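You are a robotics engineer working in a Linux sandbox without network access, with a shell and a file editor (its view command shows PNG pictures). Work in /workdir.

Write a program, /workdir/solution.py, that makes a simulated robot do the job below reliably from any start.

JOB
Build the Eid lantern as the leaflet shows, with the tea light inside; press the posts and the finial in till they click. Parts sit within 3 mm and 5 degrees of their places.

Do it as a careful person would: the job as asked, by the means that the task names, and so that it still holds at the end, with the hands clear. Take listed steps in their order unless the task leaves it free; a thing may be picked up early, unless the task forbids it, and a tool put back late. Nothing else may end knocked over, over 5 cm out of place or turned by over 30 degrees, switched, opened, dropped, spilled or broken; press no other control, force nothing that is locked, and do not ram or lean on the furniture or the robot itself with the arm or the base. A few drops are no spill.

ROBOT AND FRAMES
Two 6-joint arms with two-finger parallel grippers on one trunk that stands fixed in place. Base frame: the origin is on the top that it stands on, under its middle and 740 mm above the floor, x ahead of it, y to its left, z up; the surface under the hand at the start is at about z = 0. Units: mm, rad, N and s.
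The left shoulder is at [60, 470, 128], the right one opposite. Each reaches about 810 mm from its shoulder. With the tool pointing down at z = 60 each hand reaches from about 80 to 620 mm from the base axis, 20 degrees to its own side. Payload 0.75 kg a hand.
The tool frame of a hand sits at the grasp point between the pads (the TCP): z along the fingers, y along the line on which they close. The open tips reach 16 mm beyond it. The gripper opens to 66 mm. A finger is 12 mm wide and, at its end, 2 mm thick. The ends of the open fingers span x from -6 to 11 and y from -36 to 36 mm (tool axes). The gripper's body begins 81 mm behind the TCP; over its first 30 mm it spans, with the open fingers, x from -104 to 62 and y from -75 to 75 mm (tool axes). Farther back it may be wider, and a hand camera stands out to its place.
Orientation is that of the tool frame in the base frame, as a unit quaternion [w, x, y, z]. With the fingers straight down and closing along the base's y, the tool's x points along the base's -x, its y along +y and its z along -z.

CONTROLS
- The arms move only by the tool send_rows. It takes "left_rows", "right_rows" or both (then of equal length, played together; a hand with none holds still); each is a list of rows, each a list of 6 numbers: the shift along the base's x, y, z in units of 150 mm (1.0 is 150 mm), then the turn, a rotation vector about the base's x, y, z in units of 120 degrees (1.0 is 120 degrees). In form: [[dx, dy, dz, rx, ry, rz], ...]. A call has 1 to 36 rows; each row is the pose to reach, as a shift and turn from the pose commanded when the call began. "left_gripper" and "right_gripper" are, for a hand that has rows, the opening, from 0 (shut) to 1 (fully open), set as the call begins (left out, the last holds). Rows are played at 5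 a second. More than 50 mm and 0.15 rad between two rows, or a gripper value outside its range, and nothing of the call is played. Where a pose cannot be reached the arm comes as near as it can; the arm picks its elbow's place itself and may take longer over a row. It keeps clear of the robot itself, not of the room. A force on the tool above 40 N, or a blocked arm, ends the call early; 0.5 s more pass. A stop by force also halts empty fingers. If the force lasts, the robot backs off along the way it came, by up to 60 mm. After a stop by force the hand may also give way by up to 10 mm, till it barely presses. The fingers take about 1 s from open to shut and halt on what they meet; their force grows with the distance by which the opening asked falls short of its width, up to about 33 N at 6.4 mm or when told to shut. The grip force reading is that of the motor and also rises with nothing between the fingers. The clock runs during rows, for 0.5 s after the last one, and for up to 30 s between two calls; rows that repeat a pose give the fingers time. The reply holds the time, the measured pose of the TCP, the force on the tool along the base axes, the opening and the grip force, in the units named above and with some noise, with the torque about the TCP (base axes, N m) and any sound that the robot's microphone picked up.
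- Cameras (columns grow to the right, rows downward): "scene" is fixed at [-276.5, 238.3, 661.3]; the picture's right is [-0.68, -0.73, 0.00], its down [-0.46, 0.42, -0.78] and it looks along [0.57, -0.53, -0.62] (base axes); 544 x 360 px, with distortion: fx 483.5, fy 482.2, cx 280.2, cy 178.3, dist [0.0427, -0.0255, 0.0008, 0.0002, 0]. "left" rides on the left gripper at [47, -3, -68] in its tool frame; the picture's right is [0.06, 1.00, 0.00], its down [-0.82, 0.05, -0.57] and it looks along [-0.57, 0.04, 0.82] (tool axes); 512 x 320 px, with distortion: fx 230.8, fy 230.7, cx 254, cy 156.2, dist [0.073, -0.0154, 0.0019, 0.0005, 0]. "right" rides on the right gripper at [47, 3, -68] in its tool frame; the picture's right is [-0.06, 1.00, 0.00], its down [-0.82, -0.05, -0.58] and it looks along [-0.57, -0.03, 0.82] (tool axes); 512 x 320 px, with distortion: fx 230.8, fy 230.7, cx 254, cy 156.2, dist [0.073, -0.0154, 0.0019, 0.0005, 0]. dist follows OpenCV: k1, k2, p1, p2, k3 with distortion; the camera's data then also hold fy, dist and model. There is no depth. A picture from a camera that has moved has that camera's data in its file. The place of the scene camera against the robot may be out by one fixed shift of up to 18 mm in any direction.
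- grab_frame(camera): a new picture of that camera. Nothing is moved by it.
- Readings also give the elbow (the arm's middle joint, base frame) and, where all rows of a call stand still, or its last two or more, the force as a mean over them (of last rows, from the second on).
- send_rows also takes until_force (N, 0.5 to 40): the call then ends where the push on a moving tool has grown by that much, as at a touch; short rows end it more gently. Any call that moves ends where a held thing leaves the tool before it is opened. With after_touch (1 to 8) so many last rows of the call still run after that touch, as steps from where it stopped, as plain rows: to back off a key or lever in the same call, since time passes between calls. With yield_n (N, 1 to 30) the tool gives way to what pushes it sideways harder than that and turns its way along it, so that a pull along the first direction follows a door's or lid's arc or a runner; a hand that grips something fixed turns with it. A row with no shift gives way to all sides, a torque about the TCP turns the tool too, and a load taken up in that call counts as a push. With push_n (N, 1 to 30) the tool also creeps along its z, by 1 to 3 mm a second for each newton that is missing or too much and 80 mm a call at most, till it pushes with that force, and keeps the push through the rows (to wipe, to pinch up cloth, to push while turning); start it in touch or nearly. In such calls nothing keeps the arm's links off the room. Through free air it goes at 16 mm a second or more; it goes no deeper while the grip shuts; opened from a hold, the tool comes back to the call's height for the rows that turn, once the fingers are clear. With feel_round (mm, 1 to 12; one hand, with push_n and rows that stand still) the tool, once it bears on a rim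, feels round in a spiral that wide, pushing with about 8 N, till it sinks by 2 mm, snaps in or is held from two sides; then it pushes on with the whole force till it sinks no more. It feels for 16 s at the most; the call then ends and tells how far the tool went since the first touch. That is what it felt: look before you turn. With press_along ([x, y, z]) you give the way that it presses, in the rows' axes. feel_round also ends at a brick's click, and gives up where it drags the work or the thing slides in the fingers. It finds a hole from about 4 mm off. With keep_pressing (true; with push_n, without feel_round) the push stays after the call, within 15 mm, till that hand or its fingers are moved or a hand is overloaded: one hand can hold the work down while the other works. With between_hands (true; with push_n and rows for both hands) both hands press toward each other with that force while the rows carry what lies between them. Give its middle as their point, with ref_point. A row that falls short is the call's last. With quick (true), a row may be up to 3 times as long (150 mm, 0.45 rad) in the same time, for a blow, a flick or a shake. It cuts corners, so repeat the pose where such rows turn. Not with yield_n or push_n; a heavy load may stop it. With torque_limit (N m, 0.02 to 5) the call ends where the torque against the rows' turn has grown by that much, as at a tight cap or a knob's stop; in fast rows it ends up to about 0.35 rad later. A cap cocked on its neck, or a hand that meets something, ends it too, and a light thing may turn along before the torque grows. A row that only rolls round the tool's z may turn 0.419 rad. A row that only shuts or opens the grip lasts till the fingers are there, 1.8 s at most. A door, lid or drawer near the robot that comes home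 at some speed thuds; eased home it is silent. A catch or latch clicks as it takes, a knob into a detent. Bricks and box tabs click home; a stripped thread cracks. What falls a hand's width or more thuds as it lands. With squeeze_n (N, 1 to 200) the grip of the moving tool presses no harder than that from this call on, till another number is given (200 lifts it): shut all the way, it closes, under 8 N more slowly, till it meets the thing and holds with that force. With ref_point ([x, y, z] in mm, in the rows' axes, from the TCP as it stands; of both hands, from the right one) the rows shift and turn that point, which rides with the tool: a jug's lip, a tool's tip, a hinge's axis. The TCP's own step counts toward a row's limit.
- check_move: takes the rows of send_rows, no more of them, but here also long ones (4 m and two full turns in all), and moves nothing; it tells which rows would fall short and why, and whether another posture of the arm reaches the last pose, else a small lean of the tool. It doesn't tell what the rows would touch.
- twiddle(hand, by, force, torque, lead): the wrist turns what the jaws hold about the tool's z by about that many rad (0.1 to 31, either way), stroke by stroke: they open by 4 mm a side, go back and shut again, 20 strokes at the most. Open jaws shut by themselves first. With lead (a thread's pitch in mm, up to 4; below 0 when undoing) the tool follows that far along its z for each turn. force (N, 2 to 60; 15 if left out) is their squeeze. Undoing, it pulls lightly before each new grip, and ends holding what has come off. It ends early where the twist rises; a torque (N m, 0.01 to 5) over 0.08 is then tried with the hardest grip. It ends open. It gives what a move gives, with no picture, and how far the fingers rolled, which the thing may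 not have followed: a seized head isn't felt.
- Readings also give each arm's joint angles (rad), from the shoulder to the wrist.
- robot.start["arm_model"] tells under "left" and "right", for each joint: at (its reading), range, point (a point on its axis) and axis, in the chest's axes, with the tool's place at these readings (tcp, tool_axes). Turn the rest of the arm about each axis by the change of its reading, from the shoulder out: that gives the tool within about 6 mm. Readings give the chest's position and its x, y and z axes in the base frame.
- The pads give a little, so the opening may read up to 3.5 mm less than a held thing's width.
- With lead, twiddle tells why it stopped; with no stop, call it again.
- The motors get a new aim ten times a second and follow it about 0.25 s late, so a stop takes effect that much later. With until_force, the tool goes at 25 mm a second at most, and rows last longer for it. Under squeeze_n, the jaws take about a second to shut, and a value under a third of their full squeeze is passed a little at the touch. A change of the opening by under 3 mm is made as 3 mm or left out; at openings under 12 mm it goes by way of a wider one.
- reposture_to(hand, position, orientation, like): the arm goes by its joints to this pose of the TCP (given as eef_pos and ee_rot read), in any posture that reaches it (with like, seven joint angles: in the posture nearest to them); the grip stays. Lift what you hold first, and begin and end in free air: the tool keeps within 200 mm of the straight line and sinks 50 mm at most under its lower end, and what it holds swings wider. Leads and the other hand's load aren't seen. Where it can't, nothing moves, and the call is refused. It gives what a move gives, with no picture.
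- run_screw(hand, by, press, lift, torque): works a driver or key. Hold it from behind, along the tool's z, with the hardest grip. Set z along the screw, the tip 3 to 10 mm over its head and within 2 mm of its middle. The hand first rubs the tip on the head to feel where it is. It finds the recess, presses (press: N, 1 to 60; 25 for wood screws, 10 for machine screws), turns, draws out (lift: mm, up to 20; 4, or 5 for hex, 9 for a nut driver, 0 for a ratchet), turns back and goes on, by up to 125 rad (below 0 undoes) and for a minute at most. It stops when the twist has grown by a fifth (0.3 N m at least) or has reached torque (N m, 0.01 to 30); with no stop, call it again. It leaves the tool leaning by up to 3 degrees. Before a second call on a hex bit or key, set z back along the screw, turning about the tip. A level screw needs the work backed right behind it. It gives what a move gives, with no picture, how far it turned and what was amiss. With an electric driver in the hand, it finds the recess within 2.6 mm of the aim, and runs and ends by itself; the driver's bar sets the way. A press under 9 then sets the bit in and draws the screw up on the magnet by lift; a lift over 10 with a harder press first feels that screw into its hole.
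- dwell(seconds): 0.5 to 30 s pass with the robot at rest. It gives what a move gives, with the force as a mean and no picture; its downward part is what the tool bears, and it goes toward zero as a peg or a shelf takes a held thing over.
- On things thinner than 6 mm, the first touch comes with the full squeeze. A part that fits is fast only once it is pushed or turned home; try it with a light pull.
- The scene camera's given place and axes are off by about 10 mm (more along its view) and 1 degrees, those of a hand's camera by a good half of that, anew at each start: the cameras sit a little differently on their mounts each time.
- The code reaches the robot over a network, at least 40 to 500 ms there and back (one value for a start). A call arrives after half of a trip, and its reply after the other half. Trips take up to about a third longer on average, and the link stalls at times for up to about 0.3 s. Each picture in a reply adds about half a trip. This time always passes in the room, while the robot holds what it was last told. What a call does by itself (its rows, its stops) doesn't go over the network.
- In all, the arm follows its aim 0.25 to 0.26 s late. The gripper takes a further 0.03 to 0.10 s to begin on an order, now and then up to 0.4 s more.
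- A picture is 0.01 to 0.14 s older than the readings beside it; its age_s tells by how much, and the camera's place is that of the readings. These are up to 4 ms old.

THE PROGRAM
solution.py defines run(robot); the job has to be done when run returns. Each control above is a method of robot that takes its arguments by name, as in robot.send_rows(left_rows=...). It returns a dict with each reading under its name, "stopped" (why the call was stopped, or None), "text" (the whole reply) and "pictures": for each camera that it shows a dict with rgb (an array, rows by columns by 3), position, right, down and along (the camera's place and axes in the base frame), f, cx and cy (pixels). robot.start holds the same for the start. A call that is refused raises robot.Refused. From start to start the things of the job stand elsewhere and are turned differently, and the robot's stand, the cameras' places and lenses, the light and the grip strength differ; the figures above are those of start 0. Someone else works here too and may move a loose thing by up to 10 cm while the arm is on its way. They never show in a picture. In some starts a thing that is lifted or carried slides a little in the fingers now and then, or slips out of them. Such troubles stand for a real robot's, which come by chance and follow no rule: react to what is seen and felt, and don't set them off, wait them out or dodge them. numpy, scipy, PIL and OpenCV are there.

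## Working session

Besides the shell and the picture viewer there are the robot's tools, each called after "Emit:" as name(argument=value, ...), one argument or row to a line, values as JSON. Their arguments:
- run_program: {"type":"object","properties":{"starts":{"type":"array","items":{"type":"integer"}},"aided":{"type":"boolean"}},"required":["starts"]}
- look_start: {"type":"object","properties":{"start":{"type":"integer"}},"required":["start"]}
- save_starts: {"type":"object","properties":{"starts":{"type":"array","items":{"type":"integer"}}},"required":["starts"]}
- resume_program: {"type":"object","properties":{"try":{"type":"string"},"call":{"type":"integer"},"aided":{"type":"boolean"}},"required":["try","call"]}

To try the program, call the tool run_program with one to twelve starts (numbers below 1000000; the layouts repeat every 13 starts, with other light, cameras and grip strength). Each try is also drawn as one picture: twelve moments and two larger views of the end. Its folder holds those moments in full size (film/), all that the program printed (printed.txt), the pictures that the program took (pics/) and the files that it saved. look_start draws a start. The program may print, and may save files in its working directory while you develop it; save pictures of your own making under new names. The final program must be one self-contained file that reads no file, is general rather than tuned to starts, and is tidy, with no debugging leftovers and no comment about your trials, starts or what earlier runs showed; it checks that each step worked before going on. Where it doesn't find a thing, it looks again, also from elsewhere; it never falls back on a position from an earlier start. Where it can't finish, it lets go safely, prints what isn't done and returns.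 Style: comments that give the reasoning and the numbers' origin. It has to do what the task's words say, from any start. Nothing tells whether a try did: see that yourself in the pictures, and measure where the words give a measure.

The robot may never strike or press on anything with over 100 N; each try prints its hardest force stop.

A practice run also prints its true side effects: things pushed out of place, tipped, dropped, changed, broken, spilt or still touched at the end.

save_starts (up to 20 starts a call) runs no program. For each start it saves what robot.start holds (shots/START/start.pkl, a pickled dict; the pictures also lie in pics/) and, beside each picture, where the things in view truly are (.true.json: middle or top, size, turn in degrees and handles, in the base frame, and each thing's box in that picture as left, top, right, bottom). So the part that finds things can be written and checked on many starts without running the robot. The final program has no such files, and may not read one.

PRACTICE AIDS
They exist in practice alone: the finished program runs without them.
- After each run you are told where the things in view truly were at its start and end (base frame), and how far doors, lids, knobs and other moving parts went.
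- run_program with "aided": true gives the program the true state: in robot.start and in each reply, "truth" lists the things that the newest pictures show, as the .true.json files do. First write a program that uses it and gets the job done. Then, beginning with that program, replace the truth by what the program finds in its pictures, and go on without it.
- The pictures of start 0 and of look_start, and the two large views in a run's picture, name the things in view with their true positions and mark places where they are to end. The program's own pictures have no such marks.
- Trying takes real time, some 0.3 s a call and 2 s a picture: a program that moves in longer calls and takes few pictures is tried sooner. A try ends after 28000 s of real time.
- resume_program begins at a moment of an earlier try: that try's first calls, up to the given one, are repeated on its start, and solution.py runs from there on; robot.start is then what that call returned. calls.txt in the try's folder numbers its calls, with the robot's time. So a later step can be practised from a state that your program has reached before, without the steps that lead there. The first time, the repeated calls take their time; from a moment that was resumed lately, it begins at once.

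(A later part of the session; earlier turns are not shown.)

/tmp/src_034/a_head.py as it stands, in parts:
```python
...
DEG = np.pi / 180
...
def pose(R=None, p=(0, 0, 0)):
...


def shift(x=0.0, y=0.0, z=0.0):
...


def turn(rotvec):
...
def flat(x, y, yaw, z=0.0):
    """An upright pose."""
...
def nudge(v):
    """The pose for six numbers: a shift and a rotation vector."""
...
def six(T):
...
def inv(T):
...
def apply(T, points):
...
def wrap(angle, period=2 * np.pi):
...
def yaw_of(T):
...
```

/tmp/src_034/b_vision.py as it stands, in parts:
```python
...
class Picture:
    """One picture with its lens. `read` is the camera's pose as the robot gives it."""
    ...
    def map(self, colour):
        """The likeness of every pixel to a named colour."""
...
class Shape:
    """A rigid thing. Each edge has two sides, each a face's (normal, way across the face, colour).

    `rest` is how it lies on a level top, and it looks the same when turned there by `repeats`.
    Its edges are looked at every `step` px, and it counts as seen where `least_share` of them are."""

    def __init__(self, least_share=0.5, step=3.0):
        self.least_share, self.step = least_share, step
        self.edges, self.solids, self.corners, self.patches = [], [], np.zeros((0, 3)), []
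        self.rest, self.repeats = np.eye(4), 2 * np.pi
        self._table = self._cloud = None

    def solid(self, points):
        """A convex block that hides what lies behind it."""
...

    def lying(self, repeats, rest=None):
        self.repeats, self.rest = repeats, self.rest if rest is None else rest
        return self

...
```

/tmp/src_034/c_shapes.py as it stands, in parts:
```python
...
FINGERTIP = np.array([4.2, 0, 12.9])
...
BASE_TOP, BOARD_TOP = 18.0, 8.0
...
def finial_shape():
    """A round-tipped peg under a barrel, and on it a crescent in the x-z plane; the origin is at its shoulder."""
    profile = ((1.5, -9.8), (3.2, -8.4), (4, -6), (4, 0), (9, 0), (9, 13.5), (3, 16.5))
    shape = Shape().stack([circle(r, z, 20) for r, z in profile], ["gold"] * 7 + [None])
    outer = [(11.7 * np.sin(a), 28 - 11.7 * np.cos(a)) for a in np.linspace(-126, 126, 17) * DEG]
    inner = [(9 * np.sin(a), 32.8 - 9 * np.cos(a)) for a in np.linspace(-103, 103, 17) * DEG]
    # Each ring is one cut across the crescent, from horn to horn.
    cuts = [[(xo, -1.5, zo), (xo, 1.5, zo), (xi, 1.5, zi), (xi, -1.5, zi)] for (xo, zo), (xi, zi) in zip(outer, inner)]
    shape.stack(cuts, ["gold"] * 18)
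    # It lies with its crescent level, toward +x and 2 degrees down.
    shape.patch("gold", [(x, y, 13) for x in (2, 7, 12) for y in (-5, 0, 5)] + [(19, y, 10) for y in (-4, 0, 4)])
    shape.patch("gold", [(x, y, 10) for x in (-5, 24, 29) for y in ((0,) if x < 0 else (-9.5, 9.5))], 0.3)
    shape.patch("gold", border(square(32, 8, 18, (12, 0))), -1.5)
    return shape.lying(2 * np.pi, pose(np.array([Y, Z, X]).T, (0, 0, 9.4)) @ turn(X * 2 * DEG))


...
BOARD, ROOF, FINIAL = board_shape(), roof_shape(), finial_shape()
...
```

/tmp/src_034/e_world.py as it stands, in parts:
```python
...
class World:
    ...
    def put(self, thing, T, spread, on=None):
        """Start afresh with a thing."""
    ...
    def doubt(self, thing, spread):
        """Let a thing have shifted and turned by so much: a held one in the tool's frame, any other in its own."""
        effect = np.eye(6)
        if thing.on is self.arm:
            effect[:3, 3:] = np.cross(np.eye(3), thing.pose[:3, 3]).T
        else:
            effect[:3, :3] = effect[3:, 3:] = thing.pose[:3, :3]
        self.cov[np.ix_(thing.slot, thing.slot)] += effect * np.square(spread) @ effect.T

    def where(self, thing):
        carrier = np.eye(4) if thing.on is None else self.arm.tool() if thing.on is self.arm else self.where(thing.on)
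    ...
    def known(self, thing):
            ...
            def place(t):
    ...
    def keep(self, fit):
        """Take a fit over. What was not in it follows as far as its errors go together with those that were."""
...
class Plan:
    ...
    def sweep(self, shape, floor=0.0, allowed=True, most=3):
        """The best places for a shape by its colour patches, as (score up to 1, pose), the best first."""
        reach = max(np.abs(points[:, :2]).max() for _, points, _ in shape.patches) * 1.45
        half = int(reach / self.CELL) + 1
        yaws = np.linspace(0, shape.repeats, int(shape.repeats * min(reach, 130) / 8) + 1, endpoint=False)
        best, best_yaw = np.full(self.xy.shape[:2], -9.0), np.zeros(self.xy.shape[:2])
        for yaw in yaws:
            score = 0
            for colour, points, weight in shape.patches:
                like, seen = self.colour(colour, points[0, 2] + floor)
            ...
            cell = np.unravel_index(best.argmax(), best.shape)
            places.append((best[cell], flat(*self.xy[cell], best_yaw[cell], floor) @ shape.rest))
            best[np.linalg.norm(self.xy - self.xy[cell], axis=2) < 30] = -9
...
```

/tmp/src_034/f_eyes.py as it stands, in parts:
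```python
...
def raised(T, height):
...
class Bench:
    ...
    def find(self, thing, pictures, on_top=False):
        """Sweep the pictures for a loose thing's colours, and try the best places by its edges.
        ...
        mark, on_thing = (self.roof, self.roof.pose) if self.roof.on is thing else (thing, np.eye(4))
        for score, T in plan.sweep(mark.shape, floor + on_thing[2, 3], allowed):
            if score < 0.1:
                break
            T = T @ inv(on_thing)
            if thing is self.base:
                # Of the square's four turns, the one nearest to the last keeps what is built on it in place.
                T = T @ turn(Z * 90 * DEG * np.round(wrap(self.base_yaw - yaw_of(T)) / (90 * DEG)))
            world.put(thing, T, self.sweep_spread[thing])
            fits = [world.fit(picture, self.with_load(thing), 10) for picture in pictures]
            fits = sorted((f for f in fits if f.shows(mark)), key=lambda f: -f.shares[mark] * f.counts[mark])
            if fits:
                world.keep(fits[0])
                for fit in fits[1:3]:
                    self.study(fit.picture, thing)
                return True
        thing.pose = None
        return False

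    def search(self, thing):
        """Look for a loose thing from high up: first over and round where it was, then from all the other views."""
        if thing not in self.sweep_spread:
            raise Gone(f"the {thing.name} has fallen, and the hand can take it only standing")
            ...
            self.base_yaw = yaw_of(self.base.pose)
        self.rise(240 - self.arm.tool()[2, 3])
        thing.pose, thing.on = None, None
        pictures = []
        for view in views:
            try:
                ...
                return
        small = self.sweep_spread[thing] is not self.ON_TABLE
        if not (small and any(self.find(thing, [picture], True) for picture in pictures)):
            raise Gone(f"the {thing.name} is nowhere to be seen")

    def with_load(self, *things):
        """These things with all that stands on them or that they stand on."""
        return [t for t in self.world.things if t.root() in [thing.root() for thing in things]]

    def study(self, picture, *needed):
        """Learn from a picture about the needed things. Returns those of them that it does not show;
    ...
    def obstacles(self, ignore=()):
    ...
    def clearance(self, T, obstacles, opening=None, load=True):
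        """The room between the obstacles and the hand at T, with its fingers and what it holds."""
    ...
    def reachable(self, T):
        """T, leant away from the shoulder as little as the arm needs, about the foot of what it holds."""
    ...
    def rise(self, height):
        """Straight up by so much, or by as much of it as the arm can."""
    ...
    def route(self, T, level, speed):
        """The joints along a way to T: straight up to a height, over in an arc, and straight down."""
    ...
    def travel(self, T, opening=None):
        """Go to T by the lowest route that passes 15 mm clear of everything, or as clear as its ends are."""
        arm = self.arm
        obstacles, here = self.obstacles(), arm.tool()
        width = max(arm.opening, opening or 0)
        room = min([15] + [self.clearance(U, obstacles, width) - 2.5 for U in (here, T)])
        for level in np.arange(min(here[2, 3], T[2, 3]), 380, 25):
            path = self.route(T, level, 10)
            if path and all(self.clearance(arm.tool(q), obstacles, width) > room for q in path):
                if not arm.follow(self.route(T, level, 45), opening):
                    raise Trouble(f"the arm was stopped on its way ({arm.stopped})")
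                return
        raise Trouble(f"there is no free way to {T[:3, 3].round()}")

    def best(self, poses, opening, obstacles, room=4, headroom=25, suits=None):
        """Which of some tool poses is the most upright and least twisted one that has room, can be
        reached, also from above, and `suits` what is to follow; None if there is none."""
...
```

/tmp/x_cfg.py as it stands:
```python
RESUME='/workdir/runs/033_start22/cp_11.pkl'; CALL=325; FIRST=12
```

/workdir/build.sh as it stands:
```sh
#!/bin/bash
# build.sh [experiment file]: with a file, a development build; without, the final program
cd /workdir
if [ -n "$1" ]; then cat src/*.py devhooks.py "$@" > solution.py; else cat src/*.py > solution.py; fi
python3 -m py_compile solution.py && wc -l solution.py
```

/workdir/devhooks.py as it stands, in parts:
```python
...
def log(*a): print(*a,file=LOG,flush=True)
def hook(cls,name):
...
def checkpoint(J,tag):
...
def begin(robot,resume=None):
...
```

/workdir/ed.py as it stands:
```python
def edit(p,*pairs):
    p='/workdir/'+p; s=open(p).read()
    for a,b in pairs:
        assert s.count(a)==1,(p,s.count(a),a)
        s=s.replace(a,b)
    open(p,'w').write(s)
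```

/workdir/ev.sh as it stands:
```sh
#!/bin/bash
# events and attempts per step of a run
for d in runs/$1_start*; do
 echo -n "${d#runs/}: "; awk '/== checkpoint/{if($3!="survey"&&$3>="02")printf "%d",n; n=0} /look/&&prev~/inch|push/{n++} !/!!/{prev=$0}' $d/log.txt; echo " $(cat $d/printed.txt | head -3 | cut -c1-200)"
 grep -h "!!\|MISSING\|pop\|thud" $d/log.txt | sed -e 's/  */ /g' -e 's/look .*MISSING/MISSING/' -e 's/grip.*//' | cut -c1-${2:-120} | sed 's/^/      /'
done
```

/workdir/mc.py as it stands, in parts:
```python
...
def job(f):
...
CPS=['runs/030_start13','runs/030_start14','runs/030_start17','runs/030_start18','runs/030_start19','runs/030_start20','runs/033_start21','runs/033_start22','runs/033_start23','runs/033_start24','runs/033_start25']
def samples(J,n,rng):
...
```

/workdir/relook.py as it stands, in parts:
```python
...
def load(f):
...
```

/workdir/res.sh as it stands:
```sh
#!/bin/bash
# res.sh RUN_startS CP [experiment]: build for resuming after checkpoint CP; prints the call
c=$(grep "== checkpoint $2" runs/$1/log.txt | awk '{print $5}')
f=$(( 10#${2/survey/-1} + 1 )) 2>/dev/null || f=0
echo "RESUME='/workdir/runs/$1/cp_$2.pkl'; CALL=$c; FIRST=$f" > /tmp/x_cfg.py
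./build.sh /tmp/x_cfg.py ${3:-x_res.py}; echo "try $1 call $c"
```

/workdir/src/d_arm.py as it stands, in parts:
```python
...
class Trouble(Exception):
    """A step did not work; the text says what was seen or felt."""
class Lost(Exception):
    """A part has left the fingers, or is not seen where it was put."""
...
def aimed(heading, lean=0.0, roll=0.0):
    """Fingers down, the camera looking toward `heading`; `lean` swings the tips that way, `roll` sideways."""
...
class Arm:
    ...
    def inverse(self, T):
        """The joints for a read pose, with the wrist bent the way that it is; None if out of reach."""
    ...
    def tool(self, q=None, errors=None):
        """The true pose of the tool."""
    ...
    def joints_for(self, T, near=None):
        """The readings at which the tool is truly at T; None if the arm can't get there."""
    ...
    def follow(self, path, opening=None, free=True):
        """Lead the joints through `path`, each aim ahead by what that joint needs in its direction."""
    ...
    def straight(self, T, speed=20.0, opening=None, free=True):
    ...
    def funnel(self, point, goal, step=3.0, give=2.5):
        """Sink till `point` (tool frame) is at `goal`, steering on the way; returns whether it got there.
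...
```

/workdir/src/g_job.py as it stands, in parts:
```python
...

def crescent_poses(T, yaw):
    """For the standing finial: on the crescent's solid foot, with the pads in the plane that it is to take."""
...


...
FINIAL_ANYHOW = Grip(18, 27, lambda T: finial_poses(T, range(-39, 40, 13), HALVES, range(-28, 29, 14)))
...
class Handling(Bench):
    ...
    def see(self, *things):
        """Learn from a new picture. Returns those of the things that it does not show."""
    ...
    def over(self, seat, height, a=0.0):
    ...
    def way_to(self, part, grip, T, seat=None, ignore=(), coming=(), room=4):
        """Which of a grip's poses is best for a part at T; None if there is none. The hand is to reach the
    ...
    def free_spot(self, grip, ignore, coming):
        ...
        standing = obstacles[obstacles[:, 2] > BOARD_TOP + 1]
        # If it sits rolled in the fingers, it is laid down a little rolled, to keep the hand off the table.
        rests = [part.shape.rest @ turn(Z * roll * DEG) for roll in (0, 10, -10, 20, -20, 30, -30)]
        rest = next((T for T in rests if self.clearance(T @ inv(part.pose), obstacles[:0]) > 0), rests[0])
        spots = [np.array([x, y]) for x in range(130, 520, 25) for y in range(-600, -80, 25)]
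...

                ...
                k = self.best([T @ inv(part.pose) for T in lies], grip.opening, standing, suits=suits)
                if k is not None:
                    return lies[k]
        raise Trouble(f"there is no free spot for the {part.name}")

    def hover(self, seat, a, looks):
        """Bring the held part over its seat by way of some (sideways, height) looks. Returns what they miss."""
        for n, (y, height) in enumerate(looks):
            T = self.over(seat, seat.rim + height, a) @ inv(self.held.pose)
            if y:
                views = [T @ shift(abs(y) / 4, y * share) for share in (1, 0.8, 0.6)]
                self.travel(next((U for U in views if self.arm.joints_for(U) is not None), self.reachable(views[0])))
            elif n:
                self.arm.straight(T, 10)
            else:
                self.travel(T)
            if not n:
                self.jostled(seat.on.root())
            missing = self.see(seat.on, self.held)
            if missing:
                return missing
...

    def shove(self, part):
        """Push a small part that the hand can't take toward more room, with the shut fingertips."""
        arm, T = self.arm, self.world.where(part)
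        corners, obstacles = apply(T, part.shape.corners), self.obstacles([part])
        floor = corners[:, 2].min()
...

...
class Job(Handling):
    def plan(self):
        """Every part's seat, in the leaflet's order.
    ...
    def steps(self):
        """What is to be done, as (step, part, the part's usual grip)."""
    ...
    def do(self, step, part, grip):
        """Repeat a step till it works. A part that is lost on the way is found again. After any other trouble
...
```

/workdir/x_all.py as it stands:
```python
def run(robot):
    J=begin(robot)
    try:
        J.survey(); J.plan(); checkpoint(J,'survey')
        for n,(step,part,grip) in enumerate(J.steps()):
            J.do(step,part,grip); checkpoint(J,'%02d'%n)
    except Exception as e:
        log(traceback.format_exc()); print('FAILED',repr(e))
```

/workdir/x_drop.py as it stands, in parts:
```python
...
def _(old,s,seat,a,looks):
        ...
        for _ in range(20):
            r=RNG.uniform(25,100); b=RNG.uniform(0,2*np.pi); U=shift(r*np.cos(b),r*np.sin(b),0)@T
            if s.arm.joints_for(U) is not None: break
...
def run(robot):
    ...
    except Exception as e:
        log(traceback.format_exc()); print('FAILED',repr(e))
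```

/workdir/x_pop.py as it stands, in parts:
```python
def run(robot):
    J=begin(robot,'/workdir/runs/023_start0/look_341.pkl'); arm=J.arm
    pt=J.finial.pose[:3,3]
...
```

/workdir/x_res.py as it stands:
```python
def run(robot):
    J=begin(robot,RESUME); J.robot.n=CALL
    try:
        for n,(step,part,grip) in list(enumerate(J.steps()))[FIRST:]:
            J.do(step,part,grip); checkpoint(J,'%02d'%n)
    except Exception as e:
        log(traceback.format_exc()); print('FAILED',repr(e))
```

```bash
cd /workdir && cat > /tmp/e1.py <<'E'
from ed import edit
edit('src/b_vision.py',
('''    `rest` is how it lies on a level top, and it looks the same when turned there by `repeats`.
    Its edges are looked at every `step` px, and it counts as seen where `least_share` of them are."""
''','''    `rest` is how it lies on a level top, and it looks the same when turned there by `repeats`. By colours
    alone that can be mistaken for any of `mixups`. Its edges are looked at every `step` px, and it counts
    as seen where `least_share` of them are."""
'''),
('''        self.rest, self.repeats = np.eye(4), 2 * np.pi
''','''        self.rest, self.repeats, self.mixups = np.eye(4), 2 * np.pi, []
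'''),
('''    def lying(self, repeats, rest=None):
        self.repeats, self.rest = repeats, self.rest if rest is None else rest
''','''    def lying(self, repeats, rest=None, mixups=()):
        self.repeats, self.rest, self.mixups = repeats, self.rest if rest is None else rest, list(mixups)
'''))
edit('src/c_shapes.py',
('''    return shape.lying(2 * np.pi, pose(np.array([Y, Z, X]).T, (0, 0, 9.4)) @ turn(X * 2 * DEG))
''','''    level = pose(np.array([Y, Z, X]).T, (0, 0, 9.4))
    # After a fall the crescent may also stand on its rim, 6 degrees up.
    rest, on_rim = level @ turn(X * 2 * DEG), level @ turn(X * -6 * DEG) @ turn(Z * 90 * DEG)
    about_face = flat(22, 0, np.pi)
    return shape.lying(2 * np.pi, rest, [about_face @ rest, on_rim, about_face @ on_rim])
'''))
edit('src/e_world.py',
('''        """The best places for a shape by its colour patches, as (score up to 1, pose), the best first."""''',
'''        """The best places for a shape by its colour patches, as (score up to 1, place), the best first."""'''),
('best_yaw[cell], floor) @ shape.rest))','best_yaw[cell], floor)))'))
edit('src/f_eyes.py',
('''        for score, T in plan.sweep(mark.shape, floor + on_thing[2, 3], allowed):
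            if score < 0.1:
                break
            T = T @ inv(on_thing)
            if thing is self.base:
                # Of the square's four turns, the one nearest to the last keeps what is built on it in place.
                T = T @ turn(Z * 90 * DEG * np.round(wrap(self.base_yaw - yaw_of(T)) / (90 * DEG)))
            world.put(thing, T, self.sweep_spread[thing])
            fits = [world.fit(picture, self.with_load(thing), 10) for picture in pictures]
            fits = sorted((f for f in fits if f.shows(mark)), key=lambda f: -f.shares[mark] * f.counts[mark])
            if fits:
                world.keep(fits[0])
                for fit in fits[1:3]:
                    self.study(fit.picture, thing)
                return True
''','''        for score, place in plan.sweep(mark.shape, floor + on_thing[2, 3], allowed):
            if score < 0.1:
                break
            tries = []
            for rest in [mark.shape.rest] + mark.shape.mixups:
                T = place @ rest @ inv(on_thing)
                if thing is self.base:
                    # Of the square's four turns, the one nearest to the last keeps what is built on it in place.
                    T = T @ turn(Z * 90 * DEG * np.round(wrap(self.base_yaw - yaw_of(T)) / (90 * DEG)))
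                world.put(thing, T, self.sweep_spread[thing])
                fits = [f for f in (world.fit(p, self.with_load(thing), 10) for p in pictures) if f.shows(mark)]
                tries.append((T, sorted(fits, key=lambda f: -f.shares[mark] * f.counts[mark])))
            thing.pose, fits = max(tries, key=lambda t: sum(f.shares[mark] for f in t[1]))
            if fits:
                world.keep(fits[0])
                for fit in fits[1:3]:
                    self.study(fit.picture, thing)
                return True
'''))
edit('src/g_job.py',
('''        rests = [part.shape.rest @ turn(Z * roll * DEG) for roll in (0, 10, -10, 20, -20, 30, -30)]
''','''        rests = [part.shape.rest @ turn(Z * roll * DEG) for roll in sorted(range(-90, 91, 10), key=abs)]
'''),
("it is laid down a little rolled, to keep","it is laid down rolled, to keep"))
E
PYTHONPATH=. python3 /tmp/e1.py
cat > t_find.py <<'E'
from relook import *
import glob,time
# re-run find for the finial on saved far pictures
def pic_from(J,f):
    d=json.load(open(f[:-4]+'.json')); d['rgb']=cv2.imread(f)[:,:,::-1]
    p=Picture(d,J.arm.gains); p.q=J.arm.inverse(p.read@inv(J.arm.nominal_mount)); p.opening=66.; return p
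for look,pics in (('look_358',['399_right']),('look_358',['401_right']),('look_358',['399_right','401_right']),('look_385',['427_right']),('look_385',['443_right']),('look_341',['383_right'])):
    J,p,need=load('runs/036_start22/%s.pkl'%look); J.held=None
    P=[pic_from(J,'runs/036_start22/pics/%s.png'%n) for n in pics]
    fits=[]; old=J.world.fit
    def fit(*a,**k):
        f=old(*a,**k); fits.append((round(f.shares[J.finial],2),f.counts[J.finial],round(f.quality[0],2))); return f
    J.world.fit=fit; t=time.time()
    ok=J.find(J.finial,P); T=J.finial.pose
    print(pics,ok,None if T is None else (apply(T,(0,0,15)),'axis',T[:3,2],'crescent',T[:3,0]),[tuple(map(float,f)) for f in fits][:10],round(time.time()-t,1))
E
ls runs/036_start22/pics/*.png | xargs -n1 basename | tr '\n' ' '; python3 t_find.py
```

```text
368_right.png 370_right.png 372_right.png 383_right.png 385_right.png 387_right.png 399_right.png 401_right.png 403_right.png 405_right.png 414_right.png 424_right.png 427_right.png 429_right.png 431_right.png 443_right.png ['399_right'] True (array([ 193.51, -226.68,    8.93]), 'axis', array([ 0.75,  0.66, -0.03]), 'crescent', array([-0.63,  0.71, -0.33])) [(0.0, 0.0, 0.0), (0.0, 0.0, 0.0), (0.0, 0.0, 0.0), (0.0, 0.0, 0.0), (0.0, 0.0, 0.0), (0.0, 0.0, 0.0), (0.0, 0.0, 0.0), (0.0, 0.0, 0.0), (0.6, 77.0, 0.22), (0.45, 78.0, 0.15)] 1.1
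['401_right'] False None [(0.0, 0.0, 0.0), (0.0, 0.0, 0.0), (0.0, 0.0, 0.0), (0.0, 0.0, 0.0), (0.0, 0.0, 0.0), (0.0, 0.0, 0.0), (0.0, 0.0, 0.0), (0.0, 0.0, 0.0), (0.0, 0.0, 0.0), (0.0, 0.0, 0.0)] 1.3
['399_right', '401_right'] True (array([ 193.51, -226.68,    8.93]), 'axis', array([ 0.75,  0.66, -0.03]), 'crescent', array([-0.63,  0.71, -0.33])) [(0.6, 77.0, 0.22), (0.0, 0.0, 0.0), (0.45, 78.0, 0.15), (0.0, 0.0, 0.0), (0.49, 76.0, 0.16), (0.0, 0.0, 0.0), (0.41, 71.0, 0.14), (0.0, 0.0, 0.0)] 1.4
['427_right'] True (array([ 165.75, -271.08,    8.71]), 'axis', array([-0.99,  0.17, -0.04]), 'crescent', array([-0.17, -0.99,  0.  ])) [(0.0, 0.0, 0.0), (0.0, 0.0, 0.0), (0.0, 0.0, 0.0), (0.0, 0.0, 0.0), (0.0, 0.0, 0.0), (0.0, 0.0, 0.0), (0.0, 0.0, 0.0), (0.0, 0.0, 0.0), (0.89, 73.0, 0.48), (0.39, 71.0, 0.12)] 1.2
['443_right'] True (array([ 506.78, -265.67,   12.75]), 'axis', array([ 0.03, -1.  , -0.01]), 'crescent', array([ 0.96,  0.04, -0.26])) [(0.79, 70.0, 0.3), (0.51, 75.0, 0.17), (0.71, 76.0, 0.25), (0.48, 69.0, 0.17)] 1.1
['383_right'] True (array([ 309.21, -498.17,    6.67]), 'axis', array([ 0.06,  1.  , -0.03]), 'crescent', array([-1.  ,  0.06,  0.05])) [(0.92, 66.0, 0.5), (0.41, 74.0, 0.15), (0.89, 70.0, 0.46), (0.55, 67.0, 0.22)] 1.2
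```

```bash
cd /workdir && cat > /tmp/e1.py <<'E'
from ed import edit
edit('src/e_world.py',
('''        """Let a thing have shifted and turned by so much: a held one in the tool's frame, any other in its own."""
        effect = np.eye(6)
        if thing.on is self.arm:
            effect[:3, 3:] = np.cross(np.eye(3), thing.pose[:3, 3]).T
        else:
            effect[:3, :3] = effect[3:, 3:] = thing.pose[:3, :3]
''','''        """Let a thing have shifted and turned by so much: a held one in the tool's frame, any other in
        its own. If that lies on its side, its y is taken to be up, however it has rolled."""
        effect, axes = np.eye(6), thing.pose[:3, :3]
        if thing.on is self.arm:
            effect[:3, 3:] = np.cross(np.eye(3), thing.pose[:3, 3]).T
        else:
            lying = np.array([np.cross(Z, axes[:, 2]), Z, axes[:, 2]]).T
            effect[:3, :3] = effect[3:, 3:] = axes if abs(axes[2, 2]) > 0.5 else lying
'''))
E
PYTHONPATH=. python3 /tmp/e1.py; sed -i 's/for f in fits\]\[:10\]/for f in fits if f[1]][:10]/' t_find.py; python3 t_find.py
```

```text
['399_right'] True (array([ 196.58, -230.18,   11.1 ]), 'axis', array([0.92, 0.38, 0.09]), 'crescent', array([-0.03, -0.15,  0.99])) [(0.6, 77.0, 0.22), (0.45, 78.0, 0.15), (0.88, 68.0, 0.34), (0.58, 73.0, 0.2)] 1.4
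['401_right'] False None [] 1.2
['399_right', '401_right'] True (array([ 196.58, -230.18,   11.1 ]), 'axis', array([0.92, 0.38, 0.09]), 'crescent', array([-0.03, -0.15,  0.99])) [(0.6, 77.0, 0.22), (0.45, 78.0, 0.15), (0.88, 68.0, 0.34), (0.58, 73.0, 0.2)] 1.4
['427_right'] True (array([ 165.72, -271.07,    8.76]), 'axis', array([-0.99,  0.17, -0.04]), 'crescent', array([-0.17, -0.99,  0.  ])) [(0.89, 73.0, 0.48), (0.39, 71.0, 0.12), (0.86, 77.0, 0.36), (0.5, 78.0, 0.22)] 1.2
['443_right'] True (array([ 504.42, -265.5 ,   17.3 ]), 'axis', array([-0.03, -0.99,  0.14]), 'crescent', array([0.36, 0.12, 0.92])) [(0.79, 70.0, 0.3), (0.51, 75.0, 0.17), (0.82, 77.0, 0.32), (0.55, 69.0, 0.16)] 1.3
['383_right'] True (array([ 309.21, -498.13,    6.72]), 'axis', array([ 0.06,  1.  , -0.03]), 'crescent', array([-1.  ,  0.06,  0.05])) [(0.92, 66.0, 0.5), (0.36, 74.0, 0.15), (0.83, 75.0, 0.42), (0.48, 67.0, 0.18)] 1.0
```

```bash
cd /workdir && cat > /tmp/e1.py <<'E'
from ed import edit
edit('src/f_eyes.py',
('''                tries.append((T, sorted(fits, key=lambda f: -f.shares[mark] * f.counts[mark])))
            thing.pose, fits = max(tries, key=lambda t: sum(f.shares[mark] for f in t[1]))
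''','''                # From afar they look much alike, so a mix-up has to fit better by a tenth.
                merit = sum(f.shares[mark] - 0.1 * bool(tries) for f in fits)
                tries.append((merit, T, sorted(fits, key=lambda f: -f.shares[mark] * f.counts[mark])))
            _, thing.pose, fits = max(tries, key=lambda t: t[0])
'''),
('''        """Look for a loose thing from high up: first over and round where it was, then from all the other views."""
''','''        """Look for a loose thing: a small one first from here, then any from high up, beginning over and
        round where it was."""
'''),
('''        self.rise(240 - self.arm.tool()[2, 3])
        thing.pose, thing.on = None, None
        pictures = []
''','''        small = self.sweep_spread[thing] is not self.ON_TABLE
        if small and self.find(thing, [self.arm.look()]):
            return
        self.rise(240 - self.arm.tool()[2, 3])
        thing.pose, thing.on = None, None
        pictures = []
'''),
('''        small = self.sweep_spread[thing] is not self.ON_TABLE
        if not (small''','''        if not (small'''))
edit('src/g_job.py',
('''    def shove(self, part):
        """Push a small part that the hand can't take toward more room, with the shut fingertips."""
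        arm, T = self.arm, self.world.where(part)
''','''    def way_to_shove(self, part):
        """The tool's pose and its step for pushing a part toward more room with the shut fingertips, or None."""
        arm, T = self.arm, self.world.where(part)
'''),
('''            if k is not None:
                self.travel(raised(starts[k], 35), 0)
                self.see(part)
                start = shift(*apply(self.world.where(part) @ inv(T), middle) - middle) @ starts[k]
                arm.straight(raised(start, 7))
                arm.funnel(FINGERTIP, apply(start, FINGERTIP), 3.5)
                arm.straight(shift(*way * (length + 12)) @ start, 10, free=False)
                self.rise(45)
                return self.search(part)
''','''            if k is not None:
                return starts[k], way * (length + 12)
        return None

    def shove(self, part):
        """Push a small part out of a place where the hand can't take it, and find it again."""
        arm, way = self.arm, self.way_to_shove(part)
        if way:
            start, step = way
            self.travel(raised(start, 35), 0)
            middle, before = part.shape.corners.mean(0), part.pose
            self.see(part)
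            start = shift(*apply(part.pose, middle) - apply(before, middle)) @ start
            arm.straight(raised(start, 7))
            arm.funnel(FINGERTIP, apply(start, FINGERTIP), 3.5)
            arm.straight(shift(*step) @ start, 10, free=False)
            self.rise(45)
        self.search(part)
'''))
E
PYTHONPATH=. python3 /tmp/e1.py; python3 t_find.py | cut -c1-150
cat > mc2.py <<'E'
from mc import *
rng=np.random.default_rng(0); R=[]; BAD=[]
for c in CPS:
    J=job('/workdir/'+c+'/cp_11.pkl'); F=J.finial
    for d,T in samples(J,int(sys.argv[1]),rng):
        F.pose=T; t=time.time(); n=-1
        for k in range(4):
            if J.way_to(F,FINIAL_ANYHOW,F.pose,room=-1) is not None: n=k; break
            w=J.way_to_shove(F)
            if w is None: break
            F.pose=shift(*w[1]*(1-12/np.linalg.norm(w[1])))@F.pose
        R.append((d,n==0,n>=0,time.time()-t))
        if n<0: BAD.append((c,T)); print(c[9:],'d %.0f'%d,'at',T[:3,3].round(),'rel',apply(inv(J.base.pose),T[:3,3]).round(),'axis',T[:2,2],'shoves',k,'r %.0f'%np.linalg.norm((T[:3,3]-J.arm.shoulder)[:2]),'%.0fs'%(time.time()-t),flush=True)
R=np.array(R); pickle.dump(BAD,open('/tmp/bad.pkl','wb'))
for lo,hi in ((9,25),(25,45),(45,70),(70,110)):
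    m=(R[:,0]>=lo)&(R[:,0]<hi); print(lo,hi,m.sum(),R[m,1:].mean(0))
E
timeout 560 python3 mc2.py 12
```

```text
['399_right'] True (array([ 196.58, -230.18,   11.1 ]), 'axis', array([0.92, 0.38, 0.09]), 'crescent', array([-0.03, -0.15,  0.99])) [(0.6, 77.0, 0.22
['401_right'] False None [] 0.9
['399_right', '401_right'] True (array([ 196.58, -230.18,   11.1 ]), 'axis', array([0.92, 0.38, 0.09]), 'crescent', array([-0.03, -0.15,  0.99])) [(0.
['427_right'] True (array([ 165.72, -271.07,    8.76]), 'axis', array([-0.99,  0.17, -0.04]), 'crescent', array([-0.17, -0.99,  0.  ])) [(0.89, 73.0, 
['443_right'] True (array([ 506.8 , -265.68,   12.69]), 'axis', array([ 0.04, -1.  , -0.01]), 'crescent', array([ 0.97,  0.04, -0.26])) [(0.79, 70.0, 
['383_right'] True (array([ 309.21, -498.13,    6.72]), 'axis', array([ 0.06,  1.  , -0.03]), 'crescent', array([-1.  ,  0.06,  0.05])) [(0.92, 66.0, 
start13 d 21 at [ 430. -135.    9.] rel [ 42. -72.   9.] axis [0.97 0.25] shoves 0 r 500 11s
start13 d 62 at [ 444. -245.    9.] rel [ -55. -127.    9.] axis [-0.95  0.31] shoves 0 r 445 16s
start13 d 40 at [413. -59.   9.] rel [105. -27.   9.] axis [-0.1  -0.99] shoves 0 r 541 13s
start14 d 22 at [358. -96.   9.] rel [72. 43.  9.] axis [0.98 0.18] shoves 0 r 478 13s
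start14 d 109 at [ 504. -234.    9.] rel [  80. -159.    9.] axis [ 0.05 -1.  ] shoves 1 r 503 19s
start14 d 88 at [ 512. -185.    9.] rel [ 120. -128.    9.] axis [-0.83  0.55] shoves 0 r 535 11s
start14 d 20 at [ 430. -188.    9.] rel [ 59. -73.   9.] axis [-0.3  -0.95] shoves 0 r 465 13s
start17 d 47 at [ 272. -311.    9.] rel [-103.    1.    9.] axis [-0.99 -0.14] shoves 1 r 265 12s
start18 d 81 at [ 414. -139.    9.] rel [  19. -145.    9.] axis [-0.77  0.63] shoves 0 r 484 15s
start19 d 37 at [ 442. -178.    9.] rel [  23. -102.    9.] axis [-0.93 -0.35] shoves 0 r 481 15s
start20 d 48 at [ 458. -299.    9.] rel [ 23. -98.   9.] axis [ 0.99 -0.16] shoves 0 r 433 15s
start20 d 99 at [ 470. -381.    9.] rel [ -32. -159.    9.] axis [0.34 0.94] shoves 0 r 420 15s
start22 d 96 at [ 509. -288.    9.] rel [142. -81.   9.] axis [1.   0.08] shoves 0 r 485 14s
start22 d 56 at [ 472. -166.    9.] rel [113.  44.   9.] axis [0.01 1.  ] shoves 0 r 512 14s
start22 d 91 at [ 510. -220.    9.] rel [147. -13.   9.] axis [ 0.14 -0.99] shoves 0 r 515 13s
start23 d 35 at [ 452. -296.    9.] rel [-58. -94.   9.] axis [-0.59 -0.81] shoves 0 r 428 16s
9 25 17 [0.47 0.82 4.62]
25 45 18 [0.78 0.83 2.92]
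45 70 34 [0.88 0.88 1.81]
70 110 63 [0.9  0.9  1.51]
```

```bash
cd /workdir && sed -i 's/r=RNG.uniform(25,100); b=RNG.uniform(0,2\*np.pi)/r=RNG.uniform(25,90); b=RNG.uniform(2.2,5.2)/; s/^    try:$/    try:\n        if SHOVE: J.shove(J.finial)/' x_drop.py && (echo "SEED=2; DROPS=6; SHOVE=1"; cat x_drop.py) > /tmp/x_d.py; ./res.sh 033_start22 11 /tmp/x_d.py
```

```text
2020 solution.py
try 033_start22 call 325
```

Emit:
resume_program(
  try="033_start22",
  call=325,
  aided=true,
)

```text
start 22: the program ran to its end; ended at 628 s after 57 calls; force stops 0; side effects: none; picture: runs/037_start22/film.png
truly, at the start (base frame, mm): lantern base middle [367.0, -228.0, 11.0], turned 6.0 degrees; green lantern panel middle [350.0, -14.0, 57.0], turned -79.0 degrees; purple lantern panel middle [317.0, -20.0, 57.0], turned -79.0 degrees; purple lantern panel middle [250.0, -34.0, 57.0], turned -79.0 degrees; green lantern panel middle [283.0, -27.0, 57.0], turned -79.0 degrees; battery tea light middle [239.0, -374.0, 26.0], turned 86.0 degrees; lantern roof middle [387.0, -434.0, 39.0], turned 162.0 degrees; lantern post middle [141.0, -27.0, 65.0], turned -79.0 degrees; lantern post middle [152.0, -82.0, 65.0], turned -79.0 degrees; lantern post middle [195.0, -16.0, 65.0], turned -79.0 degrees; lantern post middle [206.0, -71.0, 65.0], turned -79.0 degrees; crescent finial middle [270.0, -523.0, 9.0], turned 141.0 degrees; lantern parts board middle [280.0, -409.0, 10.0], turned -90.0 degrees; green t-shirt middle [304.0, 208.0, 23.0], its own corners (two of the hem, then the upper outer ends) [[215.0, 188.0, 2.0], [285.0, 129.0, 15.0], [359.0, 120.0, 11.0], [269.0, 309.0, 1.0]], the middle of its top edge [411.0, 175.0, 14.0], 24% lying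 open; lantern leaflet middle [619.0, -220.0, 133.0], turned -90.0 degrees
truly, at the end (base frame, mm): lantern base middle [366.0, -229.0, 11.0], turned 2.0 degrees; green lantern panel middle [364.0, -187.0, 67.0], turned -178.0 degrees; purple lantern panel middle [324.0, -231.0, 67.0], turned -88.0 degrees; lantern roof middle [365.0, -228.0, 142.0], turned -177.0 degrees; lantern post middle [326.0, -272.0, 62.0], turned -178.0 degrees; lantern post middle [322.0, -188.0, 62.0], turned -178.0 degrees; lantern post middle [406.0, -185.0, 62.0], turned -177.0 degrees; crescent finial middle [314.0, -308.0, 9.0], turned -100.0 degrees; lantern parts board middle [280.0, -409.0, 10.0], turned -90.0 degrees; green t-shirt middle [304.0, 208.0, 23.0], its own corners (two of the hem, then the upper outer ends) [[215.0, 188.0, 2.0], [285.0, 129.0, 15.0], [359.0, 120.0, 11.0], [269.0, 309.0, 1.0]], the middle of its top edge [411.0, 175.0, 14.0], 24% lying open; lantern leaflet middle [619.0, -220.0, 133.0], turned -90.0 degrees; lantern parts rack middle [240.0, -36.0, 11.0], turned -79.0 degrees
FAILED Trouble('there is no free way to [ 353. -309.   45.]')
```

```bash
cd /workdir && head -24 runs/037_start22/log.txt | cut -c1-150; ./ev.sh 037 170; tail -5 runs/037_start22/log.txt | cut -c1-200
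```

```text
   !! SHOVE finial [ 264.31 -524.49    9.95]
326  510.9 travel   tool [ 257.8 -500.6   53.4] F [ 1.4 -0.5 -0.6] o0.0  
327   look finial 0.64/42 s0.6   -> tool [ 257.6 -500.6   53.2]
328  512.6 straight tool [ 258.8 -501.4   27.8] F [ 0.2 -0.1  1.1] o0.0  
329  513.7 inch     tool [ 258.9 -500.1   23.2] F [ 0.9 -1.4  1. ] o0.0  
330  514.8 inch     tool [ 258.4 -499.8   19.9] F [0.8 0.5 2.4] o0.0  
331  515.9 inch     tool [ 258.8 -499.7   18.2] F [0.3 0.1 0.3] o0.0  
!! MOVED crescent finial [ 270. -523.    9.] -> [ 295. -551.    9.] yaw 60.0 tilt 92
332  519.2 straight tool [ 338.1 -546.    19.3] F [-2.8 -0.6 -0.3] o0.0  
333  521.1 rise     tool [ 337.9 -546.5   63.4] F [-0.2 -0.2 -1.9] o0.0  
333   !! SEARCH finial
   found finial [ 286.22 -537.14   12.79   83.93   46.69   51.24]
   !! found at [ -95.82 -315.52   12.73] true [([295.0, -551.0, 9.0], 60.0, 92)]
   shoved to [ 286.22 -537.14   12.79]
335  528.3 travel   tool [ 305.3 -528.3   80.7] F [-1.9  0.5 -0.2] o27.0  
336   look finial 0.80/60 s2.6   -> tool [ 304.9 -528.7   80.9]
337  530.6 straight tool [ 301.8 -535.4   37.4] F [ 0.2 -0.7  0.6] o27.0  
338   look finial 0.80/126 s3.7   -> tool [ 302.5 -535.2   37.1]
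339  532.1 straight tool [ 300.  -538.1   24.3] F [0.2 0.2 1.5] o27.0  
340  533.2 inch     tool [ 298.5 -540.8   20.6] F [ 1.5 -0.4  0.3] o27.0  
341  534.3 inch     tool [ 298.5 -540.8   20.3] F [ 0.4  0.2 11.1] o26.5  
342  535.6 relax    tool [ 298.5 -540.9   20.5] F [-1.1  0.4  2.5] o26.8  
343  537.5 grip     tool [ 298.6 -540.9   20.5] F [-1.   0.3  0. ] o16.4  
344  539.4 straight held [ -95.4  -315.58   28.94] [ 87.42 -27.57 -21.18] F [ 0.1 -0.1 -1.7] o16.4  
037_start22:  FAILED Trouble('there is no free way to [ 353. -309.   45.]')
       !! SHOVE finial [ 264.31 -524.49 9.95]
      !! MOVED crescent finial [ 270. -523. 9.] -> [ 295. -551. 9.] yaw 60.0 tilt 92
      333 !! SEARCH finial
       !! found at [ -95.82 -315.52 12.73] true [([295.0, -551.0, 9.0], 60.0, 92)]
      346 549.3 
       !! DROP r 42 at [ 320.43 -214.79 201.44]
      347 !! SEARCH finial
       !! found at [-168.52 19.93 8.45] true [([184.0, -213.0, 9.0], -99.0, 92)]
      363 587.6 
       !! DROP r 78 at [ 301.39 -168.55 202.13]
      364 !! SEARCH finial
       !! found at [-186.01 55.49 13.55] true [([155.0, -174.0, 11.0], -180.0, 84)]
      367 MISSING ['finial', 'finial'] -> tool [ 148.6 -173.1 81. ]
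      367 MISSING ['finial', 'finial'] -> tool [ 148.6 -173.1 81. ]
      367 !! SEARCH finial
       !! found at [-196.29 62.27 6.73] true [([155.0, -174.0, 11.0], -180.0, 84)]
      380 625.5 
       !! DROP r 64 at [ 341.94 -274.95 204.36]
      381 !! SEARCH finial
       !! found at [-65.75 -77.78 4.49] true [([314.0, -308.0, 9.0], -100.0, 92)]
       !! Trouble the hand finds no way to take the finial
       !! SHOVE finial [ 301.1 -297.53 4.55]
       !! Trouble there is no free way to [ 353. -309. 45.]
       !! SHOVE finial [ 301.1 -297.53 4.55]
       !! Trouble there is no free way to [ 353. -309. 45.]
       !! SHOVE finial [ 301.1 -297.53 4.55]
       !! Trouble there is no free way to [ 353. -309. 45.]
       !! SHOVE finial [ 301.1 -297.53 4.55]
       !! Trouble there is no free way to [ 353. -309. 45.]
       !! SHOVE finial [ 301.1 -297.53 4.55]
       !! Trouble there is no free way to [ 353. -309. 45.]
       log(' !! SHOVE',part.name,part.pose[:3,3]); old(s,part); log(' shoved to',part.pose[:3,3])
    ~~~~~~~~~~~^^^^^^^^^^^^^^^^^^^^^^
  File "solution.py", line 1326, in travel
    raise Trouble(f"there is no free way to {T[:3, 3].round()}")
<run_path>.Trouble: there is no free way to [ 353. -309.   45.]
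```

```bash
cd /workdir && sed -i "s/log(traceback.format_exc()); print('FAILED',repr(e))/log(traceback.format_exc()); print('FAILED',repr(e)); checkpoint(J,'fail')/" x_drop.py x_all.py x_res.py; grep -n "found finial" runs/037_start22/log.txt | tail -1; sed -n '/^379/,/^384/p' runs/037_start22/log.txt | cut -c1-150 | head; cat > t_sh.py <<'E'
from mc import *
import glob
J,p,need=load(sorted(glob.glob('runs/037_start22/look_*.pkl'))[-1]); F=J.finial; J.held=None
l=[l for l in open('runs/037_start22/log.txt') if 'found finial' in l][-1]
v=np.array(l.split('[')[1].split(']')[0].split(),float); F.pose=nudge(v*[1,1,1,DEG,DEG,DEG]); F.on=None
print('axis',F.pose[:3,2],'board',six(J.board.pose),'base',six(J.base.pose))
J.arm.q=J.arm.joints_for(J.reachable(shift(342,-275,260)@aimed(0,0.5))); J.arm.opening=30
start,step=J.way_to_shove(F); print(start,step,J.arm.joints_for(start))
T=raised(start,35); obs=J.obstacles()
print('ends',J.clearance(T,obs,30),J.clearance(T,obs,0))
for level in range(45,380,25):
    path=J.route(T,level,10)
    print(level,None if path is None else np.round([J.clearance(J.arm.tool(q),obs,30) for q in path][::4]))
E
python3 t_sh.py
```

```text
72:   found finial [ 301.1  -297.53    4.55   73.87   65.61   63.55]
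379  623.8 travel   held [-23.62 -58.39 203.28] [ -0.44  -0.26 -29.85] F [-3.2  0.1 -0.3] o16.4  
380  625.5 grip     held [-23.59 -57.76 204.3 ] [ -0.01  -0.02 -29.8 ] F [-2.6 -0.4 -0.8] o30.4  heard: thud
   !! DROP r 64 at [ 341.94 -274.95  204.36]
381  627.4 rise     tool [ 349.6 -278.9  262.7] F [ 0.   1.1 -1.4] o30.4  
381   !! SEARCH finial
   found finial [ 301.1  -297.53    4.55   73.87   65.61   63.55]
   !! found at [-65.75 -77.78   4.49] true [([314.0, -308.0, 9.0], -100.0, 92)]
   !! Trouble the hand finds no way to take the finial
   !! SHOVE finial [ 301.1  -297.53    4.55]
   !! Trouble there is no free way to [ 353. -309.   45.]
axis [ 0.99 -0.12 -0.03] board [ 280.2  -400.44   -0.      0.      0.     -1.55] base [ 361.98 -215.9     0.06   -0.     -0.      0.06]
[[  -1.      0.      0.    353.07]
 [   0.      0.74    0.67 -309.14]
 [  -0.      0.67   -0.74    9.63]
 [   0.      0.      0.      1.  ]] [-92.   0.   0.] [ 0.09  0.22  2.32  0.99  0.86 -0.76]
ends 16.392977577622737 22.179702202378238
45 [65. 44. 31. 14. -0. -3. -5. -2.  6. 14.]
70 [65. 46. 35. 18.  5. -1. -4.  5. 13. 19. 19.]
95 [66. 47. 37. 22. 10.  1.  1.  9. 17. 18. 19.]
120 [66. 49. 40. 27. 17. 11.  6. 11. 15. 19. 19.]
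145 [66. 52. 44. 32. 25. 24. 25. 26. 14. 19. 19. 16.]
170 [66. 54. 49. 40. 36. 39. 45. 35. 16. 18. 19. 18.]
195 [66. 56. 53. 48. 50. 52. 53. 39. 19. 17. 19. 19.]
220 [66. 58. 57. 54. 59. 76. 61. 48. 28. 14. 19. 19. 16.]
245 [66. 61. 59. 65. 88. 85. 69. 52. 35. 15. 18. 19. 18.]
270 [67. 63. 69. 90. 93. 92. 78. 58. 44. 24. 15. 19. 19.]
295 [69. 92. 96. 93. 99. 99. 99. 94. 86. 70. 52. 35. 16. 18. 19. 18.]
320 [69. 91. 99. 99. 99. 99. 99. 99. 99. 96. 84. 64. 50. 30. 13. 18. 19. 16.]
345 [69. 90. 99. 99. 99. 99. 99. 99. 99. 99. 96. 90. 76. 55. 41. 21. 17. 18. 19.]
370 [69. 91. 99. 99. 99. 99. 99. 99. 99. 99. 99. 99. 94. 85. 70. 52. 35. 15. 18. 19. 18.]
```

```bash
cd /workdir && cat > /tmp/e1.py <<'E'
from ed import edit
edit('src/f_eyes.py',
('''        """Go to T by the lowest route that passes 15 mm clear of everything, or as clear as its ends are."""
        arm = self.arm
        obstacles, here = self.obstacles(), arm.tool()
        width = max(arm.opening, opening or 0)
        room = min([15] + [self.clearance(U, obstacles, width) - 2.5 for U in (here, T)])
        for level in np.arange(min(here[2, 3], T[2, 3]), 380, 25):
            path = self.route(T, level, 10)
            if path and all(self.clearance(arm.tool(q), obstacles, width) > room for q in path):
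                if not arm.follow(self.route(T, level, 45), opening):
                    raise Trouble(f"the arm was stopped on its way ({arm.stopped})")
                return
        raise Trouble(f"there is no free way to {T[:3, 3].round()}")
''','''        """Go to T by the lowest route that passes 15 mm clear of everything, or as clear as its ends are.
        Failing that, a tighter one is taken slowly."""
        arm = self.arm
        obstacles, here = self.obstacles(), arm.tool()
        width = max(arm.opening, opening or 0)
        ends = min(self.clearance(U, obstacles, width) for U in (here, T))
        for room, speed in ((min(15, ends - 2.5), 45), (min(8, ends - 4), 20), (min(3, ends - 4), 12)):
            for level in np.arange(min(here[2, 3], T[2, 3]), 380, 25):
                path = self.route(T, level, 10)
                if path and all(self.clearance(arm.tool(q), obstacles, width) > room for q in path):
                    if not arm.follow(self.route(T, level, speed), opening):
                        raise Trouble(f"the arm was stopped on its way ({arm.stopped})")
                    return
        raise Trouble(f"there is no free way to {T[:3, 3].round()}")
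'''),
('''            tries = []
            for rest''','''            tries, doubt = [], self.sweep_spread[thing]
            if floor == BOARD_TOP / 2 and world.known(self.board):
                # Away from the board's edge its height is known, which one picture hardly tells.
                inside = self.inside_board(place[:2, 3])
                place[2, 3] = floor if abs(inside) < 25 else BOARD_TOP * (inside > 0)
            for rest'''),
('''    def search(self, thing):
''','''    def inside_board(self, spot):
        """How far a spot lies within the board's edges; below 0 outside them."""
        if not self.world.known(self.board):
            return -np.inf
        return (BOARD.corners.max(0) - np.abs(apply(inv(self.board.pose), (*spot, 0))))[:2].min()

    def search(self, thing):
'''))
E
grep -n "sweep_spread" src/*.py
```

```text
src/f_eyes.py:40:        self.sweep_spread = {self.base: self.ON_TABLE, self.rack: self.ON_TABLE, self.board: self.ON_TABLE,
src/f_eyes.py:134:        floor = BASE_TOP if on_top else 0 if self.sweep_spread[thing] is self.ON_TABLE else BOARD_TOP / 2
src/f_eyes.py:146:                world.put(thing, T, self.sweep_spread[thing])
src/f_eyes.py:163:        if thing not in self.sweep_spread:
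src/f_eyes.py:173:        small = self.sweep_spread[thing] is not self.ON_TABLE
src/g_job.py:106:            self.world.doubt(root, self.sweep_spread.get(root, self.DROPPED) * 0.6)
src/g_job.py:216:        self.let_go(T, None, arm.opening + 11, self.sweep_spread[part] * (1, 1, 0.1, 1, 1, 1))
```

```bash
cd /workdir && python3 - <<'E'
s=open('/tmp/e1.py').read()
s=s[:s.index("('''            tries = []")]+")\n"
exec(s)
E
cat > x_drop.py <<'E'
@hook(Handling,'hover')
def _(old,s,seat,a,looks):
    if s.held is s.finial and DROPS:
        T=s.over(seat,seat.rim+22,a)@inv(s.held.pose)
        x,y,z=DROPS.pop(0); U=s.reachable(shift(x,y,z)@T)
        s.travel(U); s.arm.grip(30); log('   !! DROP at',s.world.where(s.held)[:3,3]); raise Lost('the part has left the fingers')
    return old(s,seat,a,looks)
@hook(Bench,'search')
def _(old,s,thing):
    old(s,thing); log('   !! found at',apply(inv(s.base.pose),s.world.where(thing)[:3,3]),'true',[(t['centre'],t['yaw'],t['tilt']) for t in s.robot.truth if thing.name.split()[0] in t['name']])
def run(robot):
    J=begin(robot,RESUME); J.robot.n=CALL
    try:
        for n,(step,part,grip) in list(enumerate(J.steps()))[FIRST:]:
            J.do(step,part,grip); checkpoint(J,'%02d'%n)
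    except Exception as e:
        log(traceback.format_exc()); print('FAILED',repr(e)); checkpoint(J,'fail')
E
(echo "DROPS=[(-20,-60,0),(0,-70,0),(-35,-66,0)]"; cat x_drop.py) > /tmp/x_d.py; ./res.sh 033_start22 11 /tmp/x_d.py
```

```text
2017 solution.py
try 033_start22 call 325
```

Emit:
resume_program(
  try="033_start22",
  call=325,
  aided=true,
)

```text
start 22: the program ran to its end; ended at 764 s after 137 calls; force stops 0; side effects: none; picture: runs/038_start22/film.png
truly, at the start (base frame, mm): lantern base middle [367.0, -228.0, 11.0], turned 6.0 degrees; green lantern panel middle [350.0, -14.0, 57.0], turned -79.0 degrees; purple lantern panel middle [317.0, -20.0, 57.0], turned -79.0 degrees; purple lantern panel middle [250.0, -34.0, 57.0], turned -79.0 degrees; green lantern panel middle [283.0, -27.0, 57.0], turned -79.0 degrees; battery tea light middle [239.0, -374.0, 26.0], turned 86.0 degrees; lantern roof middle [387.0, -434.0, 39.0], turned 162.0 degrees; lantern post middle [141.0, -27.0, 65.0], turned -79.0 degrees; lantern post middle [152.0, -82.0, 65.0], turned -79.0 degrees; lantern post middle [195.0, -16.0, 65.0], turned -79.0 degrees; lantern post middle [206.0, -71.0, 65.0], turned -79.0 degrees; crescent finial middle [270.0, -523.0, 9.0], turned 141.0 degrees; lantern parts board middle [280.0, -409.0, 10.0], turned -90.0 degrees; green t-shirt middle [304.0, 208.0, 23.0], its own corners (two of the hem, then the upper outer ends) [[215.0, 188.0, 2.0], [285.0, 129.0, 15.0], [359.0, 120.0, 11.0], [269.0, 309.0, 1.0]], the middle of its top edge [411.0, 175.0, 14.0], 24% lying open; lantern leaflet middle [619.0, -220.0, 133.0], turned -90.0 degrees
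truly, at the end (base frame, mm): lantern base middle [366.0, -228.0, 11.0], turned 2.0 degrees; green lantern panel middle [363.0, -187.0, 67.0], turned -178.0 degrees; purple lantern panel middle [324.0, -231.0, 67.0], turned -88.0 degrees; lantern roof middle [365.0, -227.0, 142.0], turned -178.0 degrees; lantern post middle [325.0, -272.0, 62.0], turned -178.0 degrees; lantern post middle [322.0, -188.0, 62.0], turned -178.0 degrees; lantern post middle [406.0, -185.0, 62.0], turned -177.0 degrees; crescent finial middle [364.0, -228.0, 186.0], turned 2.0 degrees; lantern parts rack middle [240.0, -36.0, 11.0], turned -79.0 degrees; lantern leaflet middle [619.0, -220.0, 133.0], turned -90.0 degrees; green t-shirt middle [304.0, 208.0, 23.0], its own corners (two of the hem, then the upper outer ends) [[215.0, 188.0, 2.0], [285.0, 129.0, 15.0], [359.0, 120.0, 11.0], [269.0, 309.0, 1.0]], the middle of its top edge [411.0, 175.0, 14.0], 24% lying open; lantern parts board middle [280.0, -409.0, 10.0], turned -90.0 degrees
finial seen yaw 0.1 True
```

```bash
cd /workdir && ./ev.sh 038 150; tail -3 runs/038_start22/log.txt | cut -c1-200
```

```text
038_start22: 1 finial seen yaw 0.1 True
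      336 530.0 
       !! DROP at [ 343.94 -276.24 203.04]
      337 !! SEARCH finial
       !! found at [ -7.56 -143.23 12.9 ] true [([361.0, -381.0, 17.0], -2.0, 92)]
      340 MISSING ['finial', 'finial'] -> tool [ 360.6 -371.6 82.5]
      342 MISSING ['finial', 'finial'] -> tool [ 362.7 -370.8 44.1]
      342 MISSING ['finial', 'finial'] -> tool [ 362.7 -370.8 44.1]
      342 !! SEARCH finial
       !! found at [ -8.45 -138.75 11.56] true [([361.0, -381.0, 17.0], -2.0, 92)]
      359 578.2 
       !! DROP at [ 363.45 -285.3 204.98]
      360 !! SEARCH finial
       !! found at [ 3.08 -80.73 9.08] true [([366.0, -318.0, 9.0], -15.0, 89)]
      373 !! SLIDE finial [ 0.7 -0.11 -0.09 1.65 4.73 -1.25]
      395 638.5 
       !! DROP at [ 327.26 -281.81 203.48]
      396 !! SEARCH finial
       !! found at [-74.75 -55.81 12.21] true [([297.0, -300.0, 9.0], 16.0, 92)]
      409 !! SLIDE finial [-1.04 -0.05 1.6 2.53 -5.38 2.72]
  seated finial [ 0.06 -0.1  -0.09  0.04  0.03  0.12]
  finial seen [ 0.06 -0.1  -0.09  0.04  0.03  0.12]
== checkpoint 12 call 462 t 764.1
```

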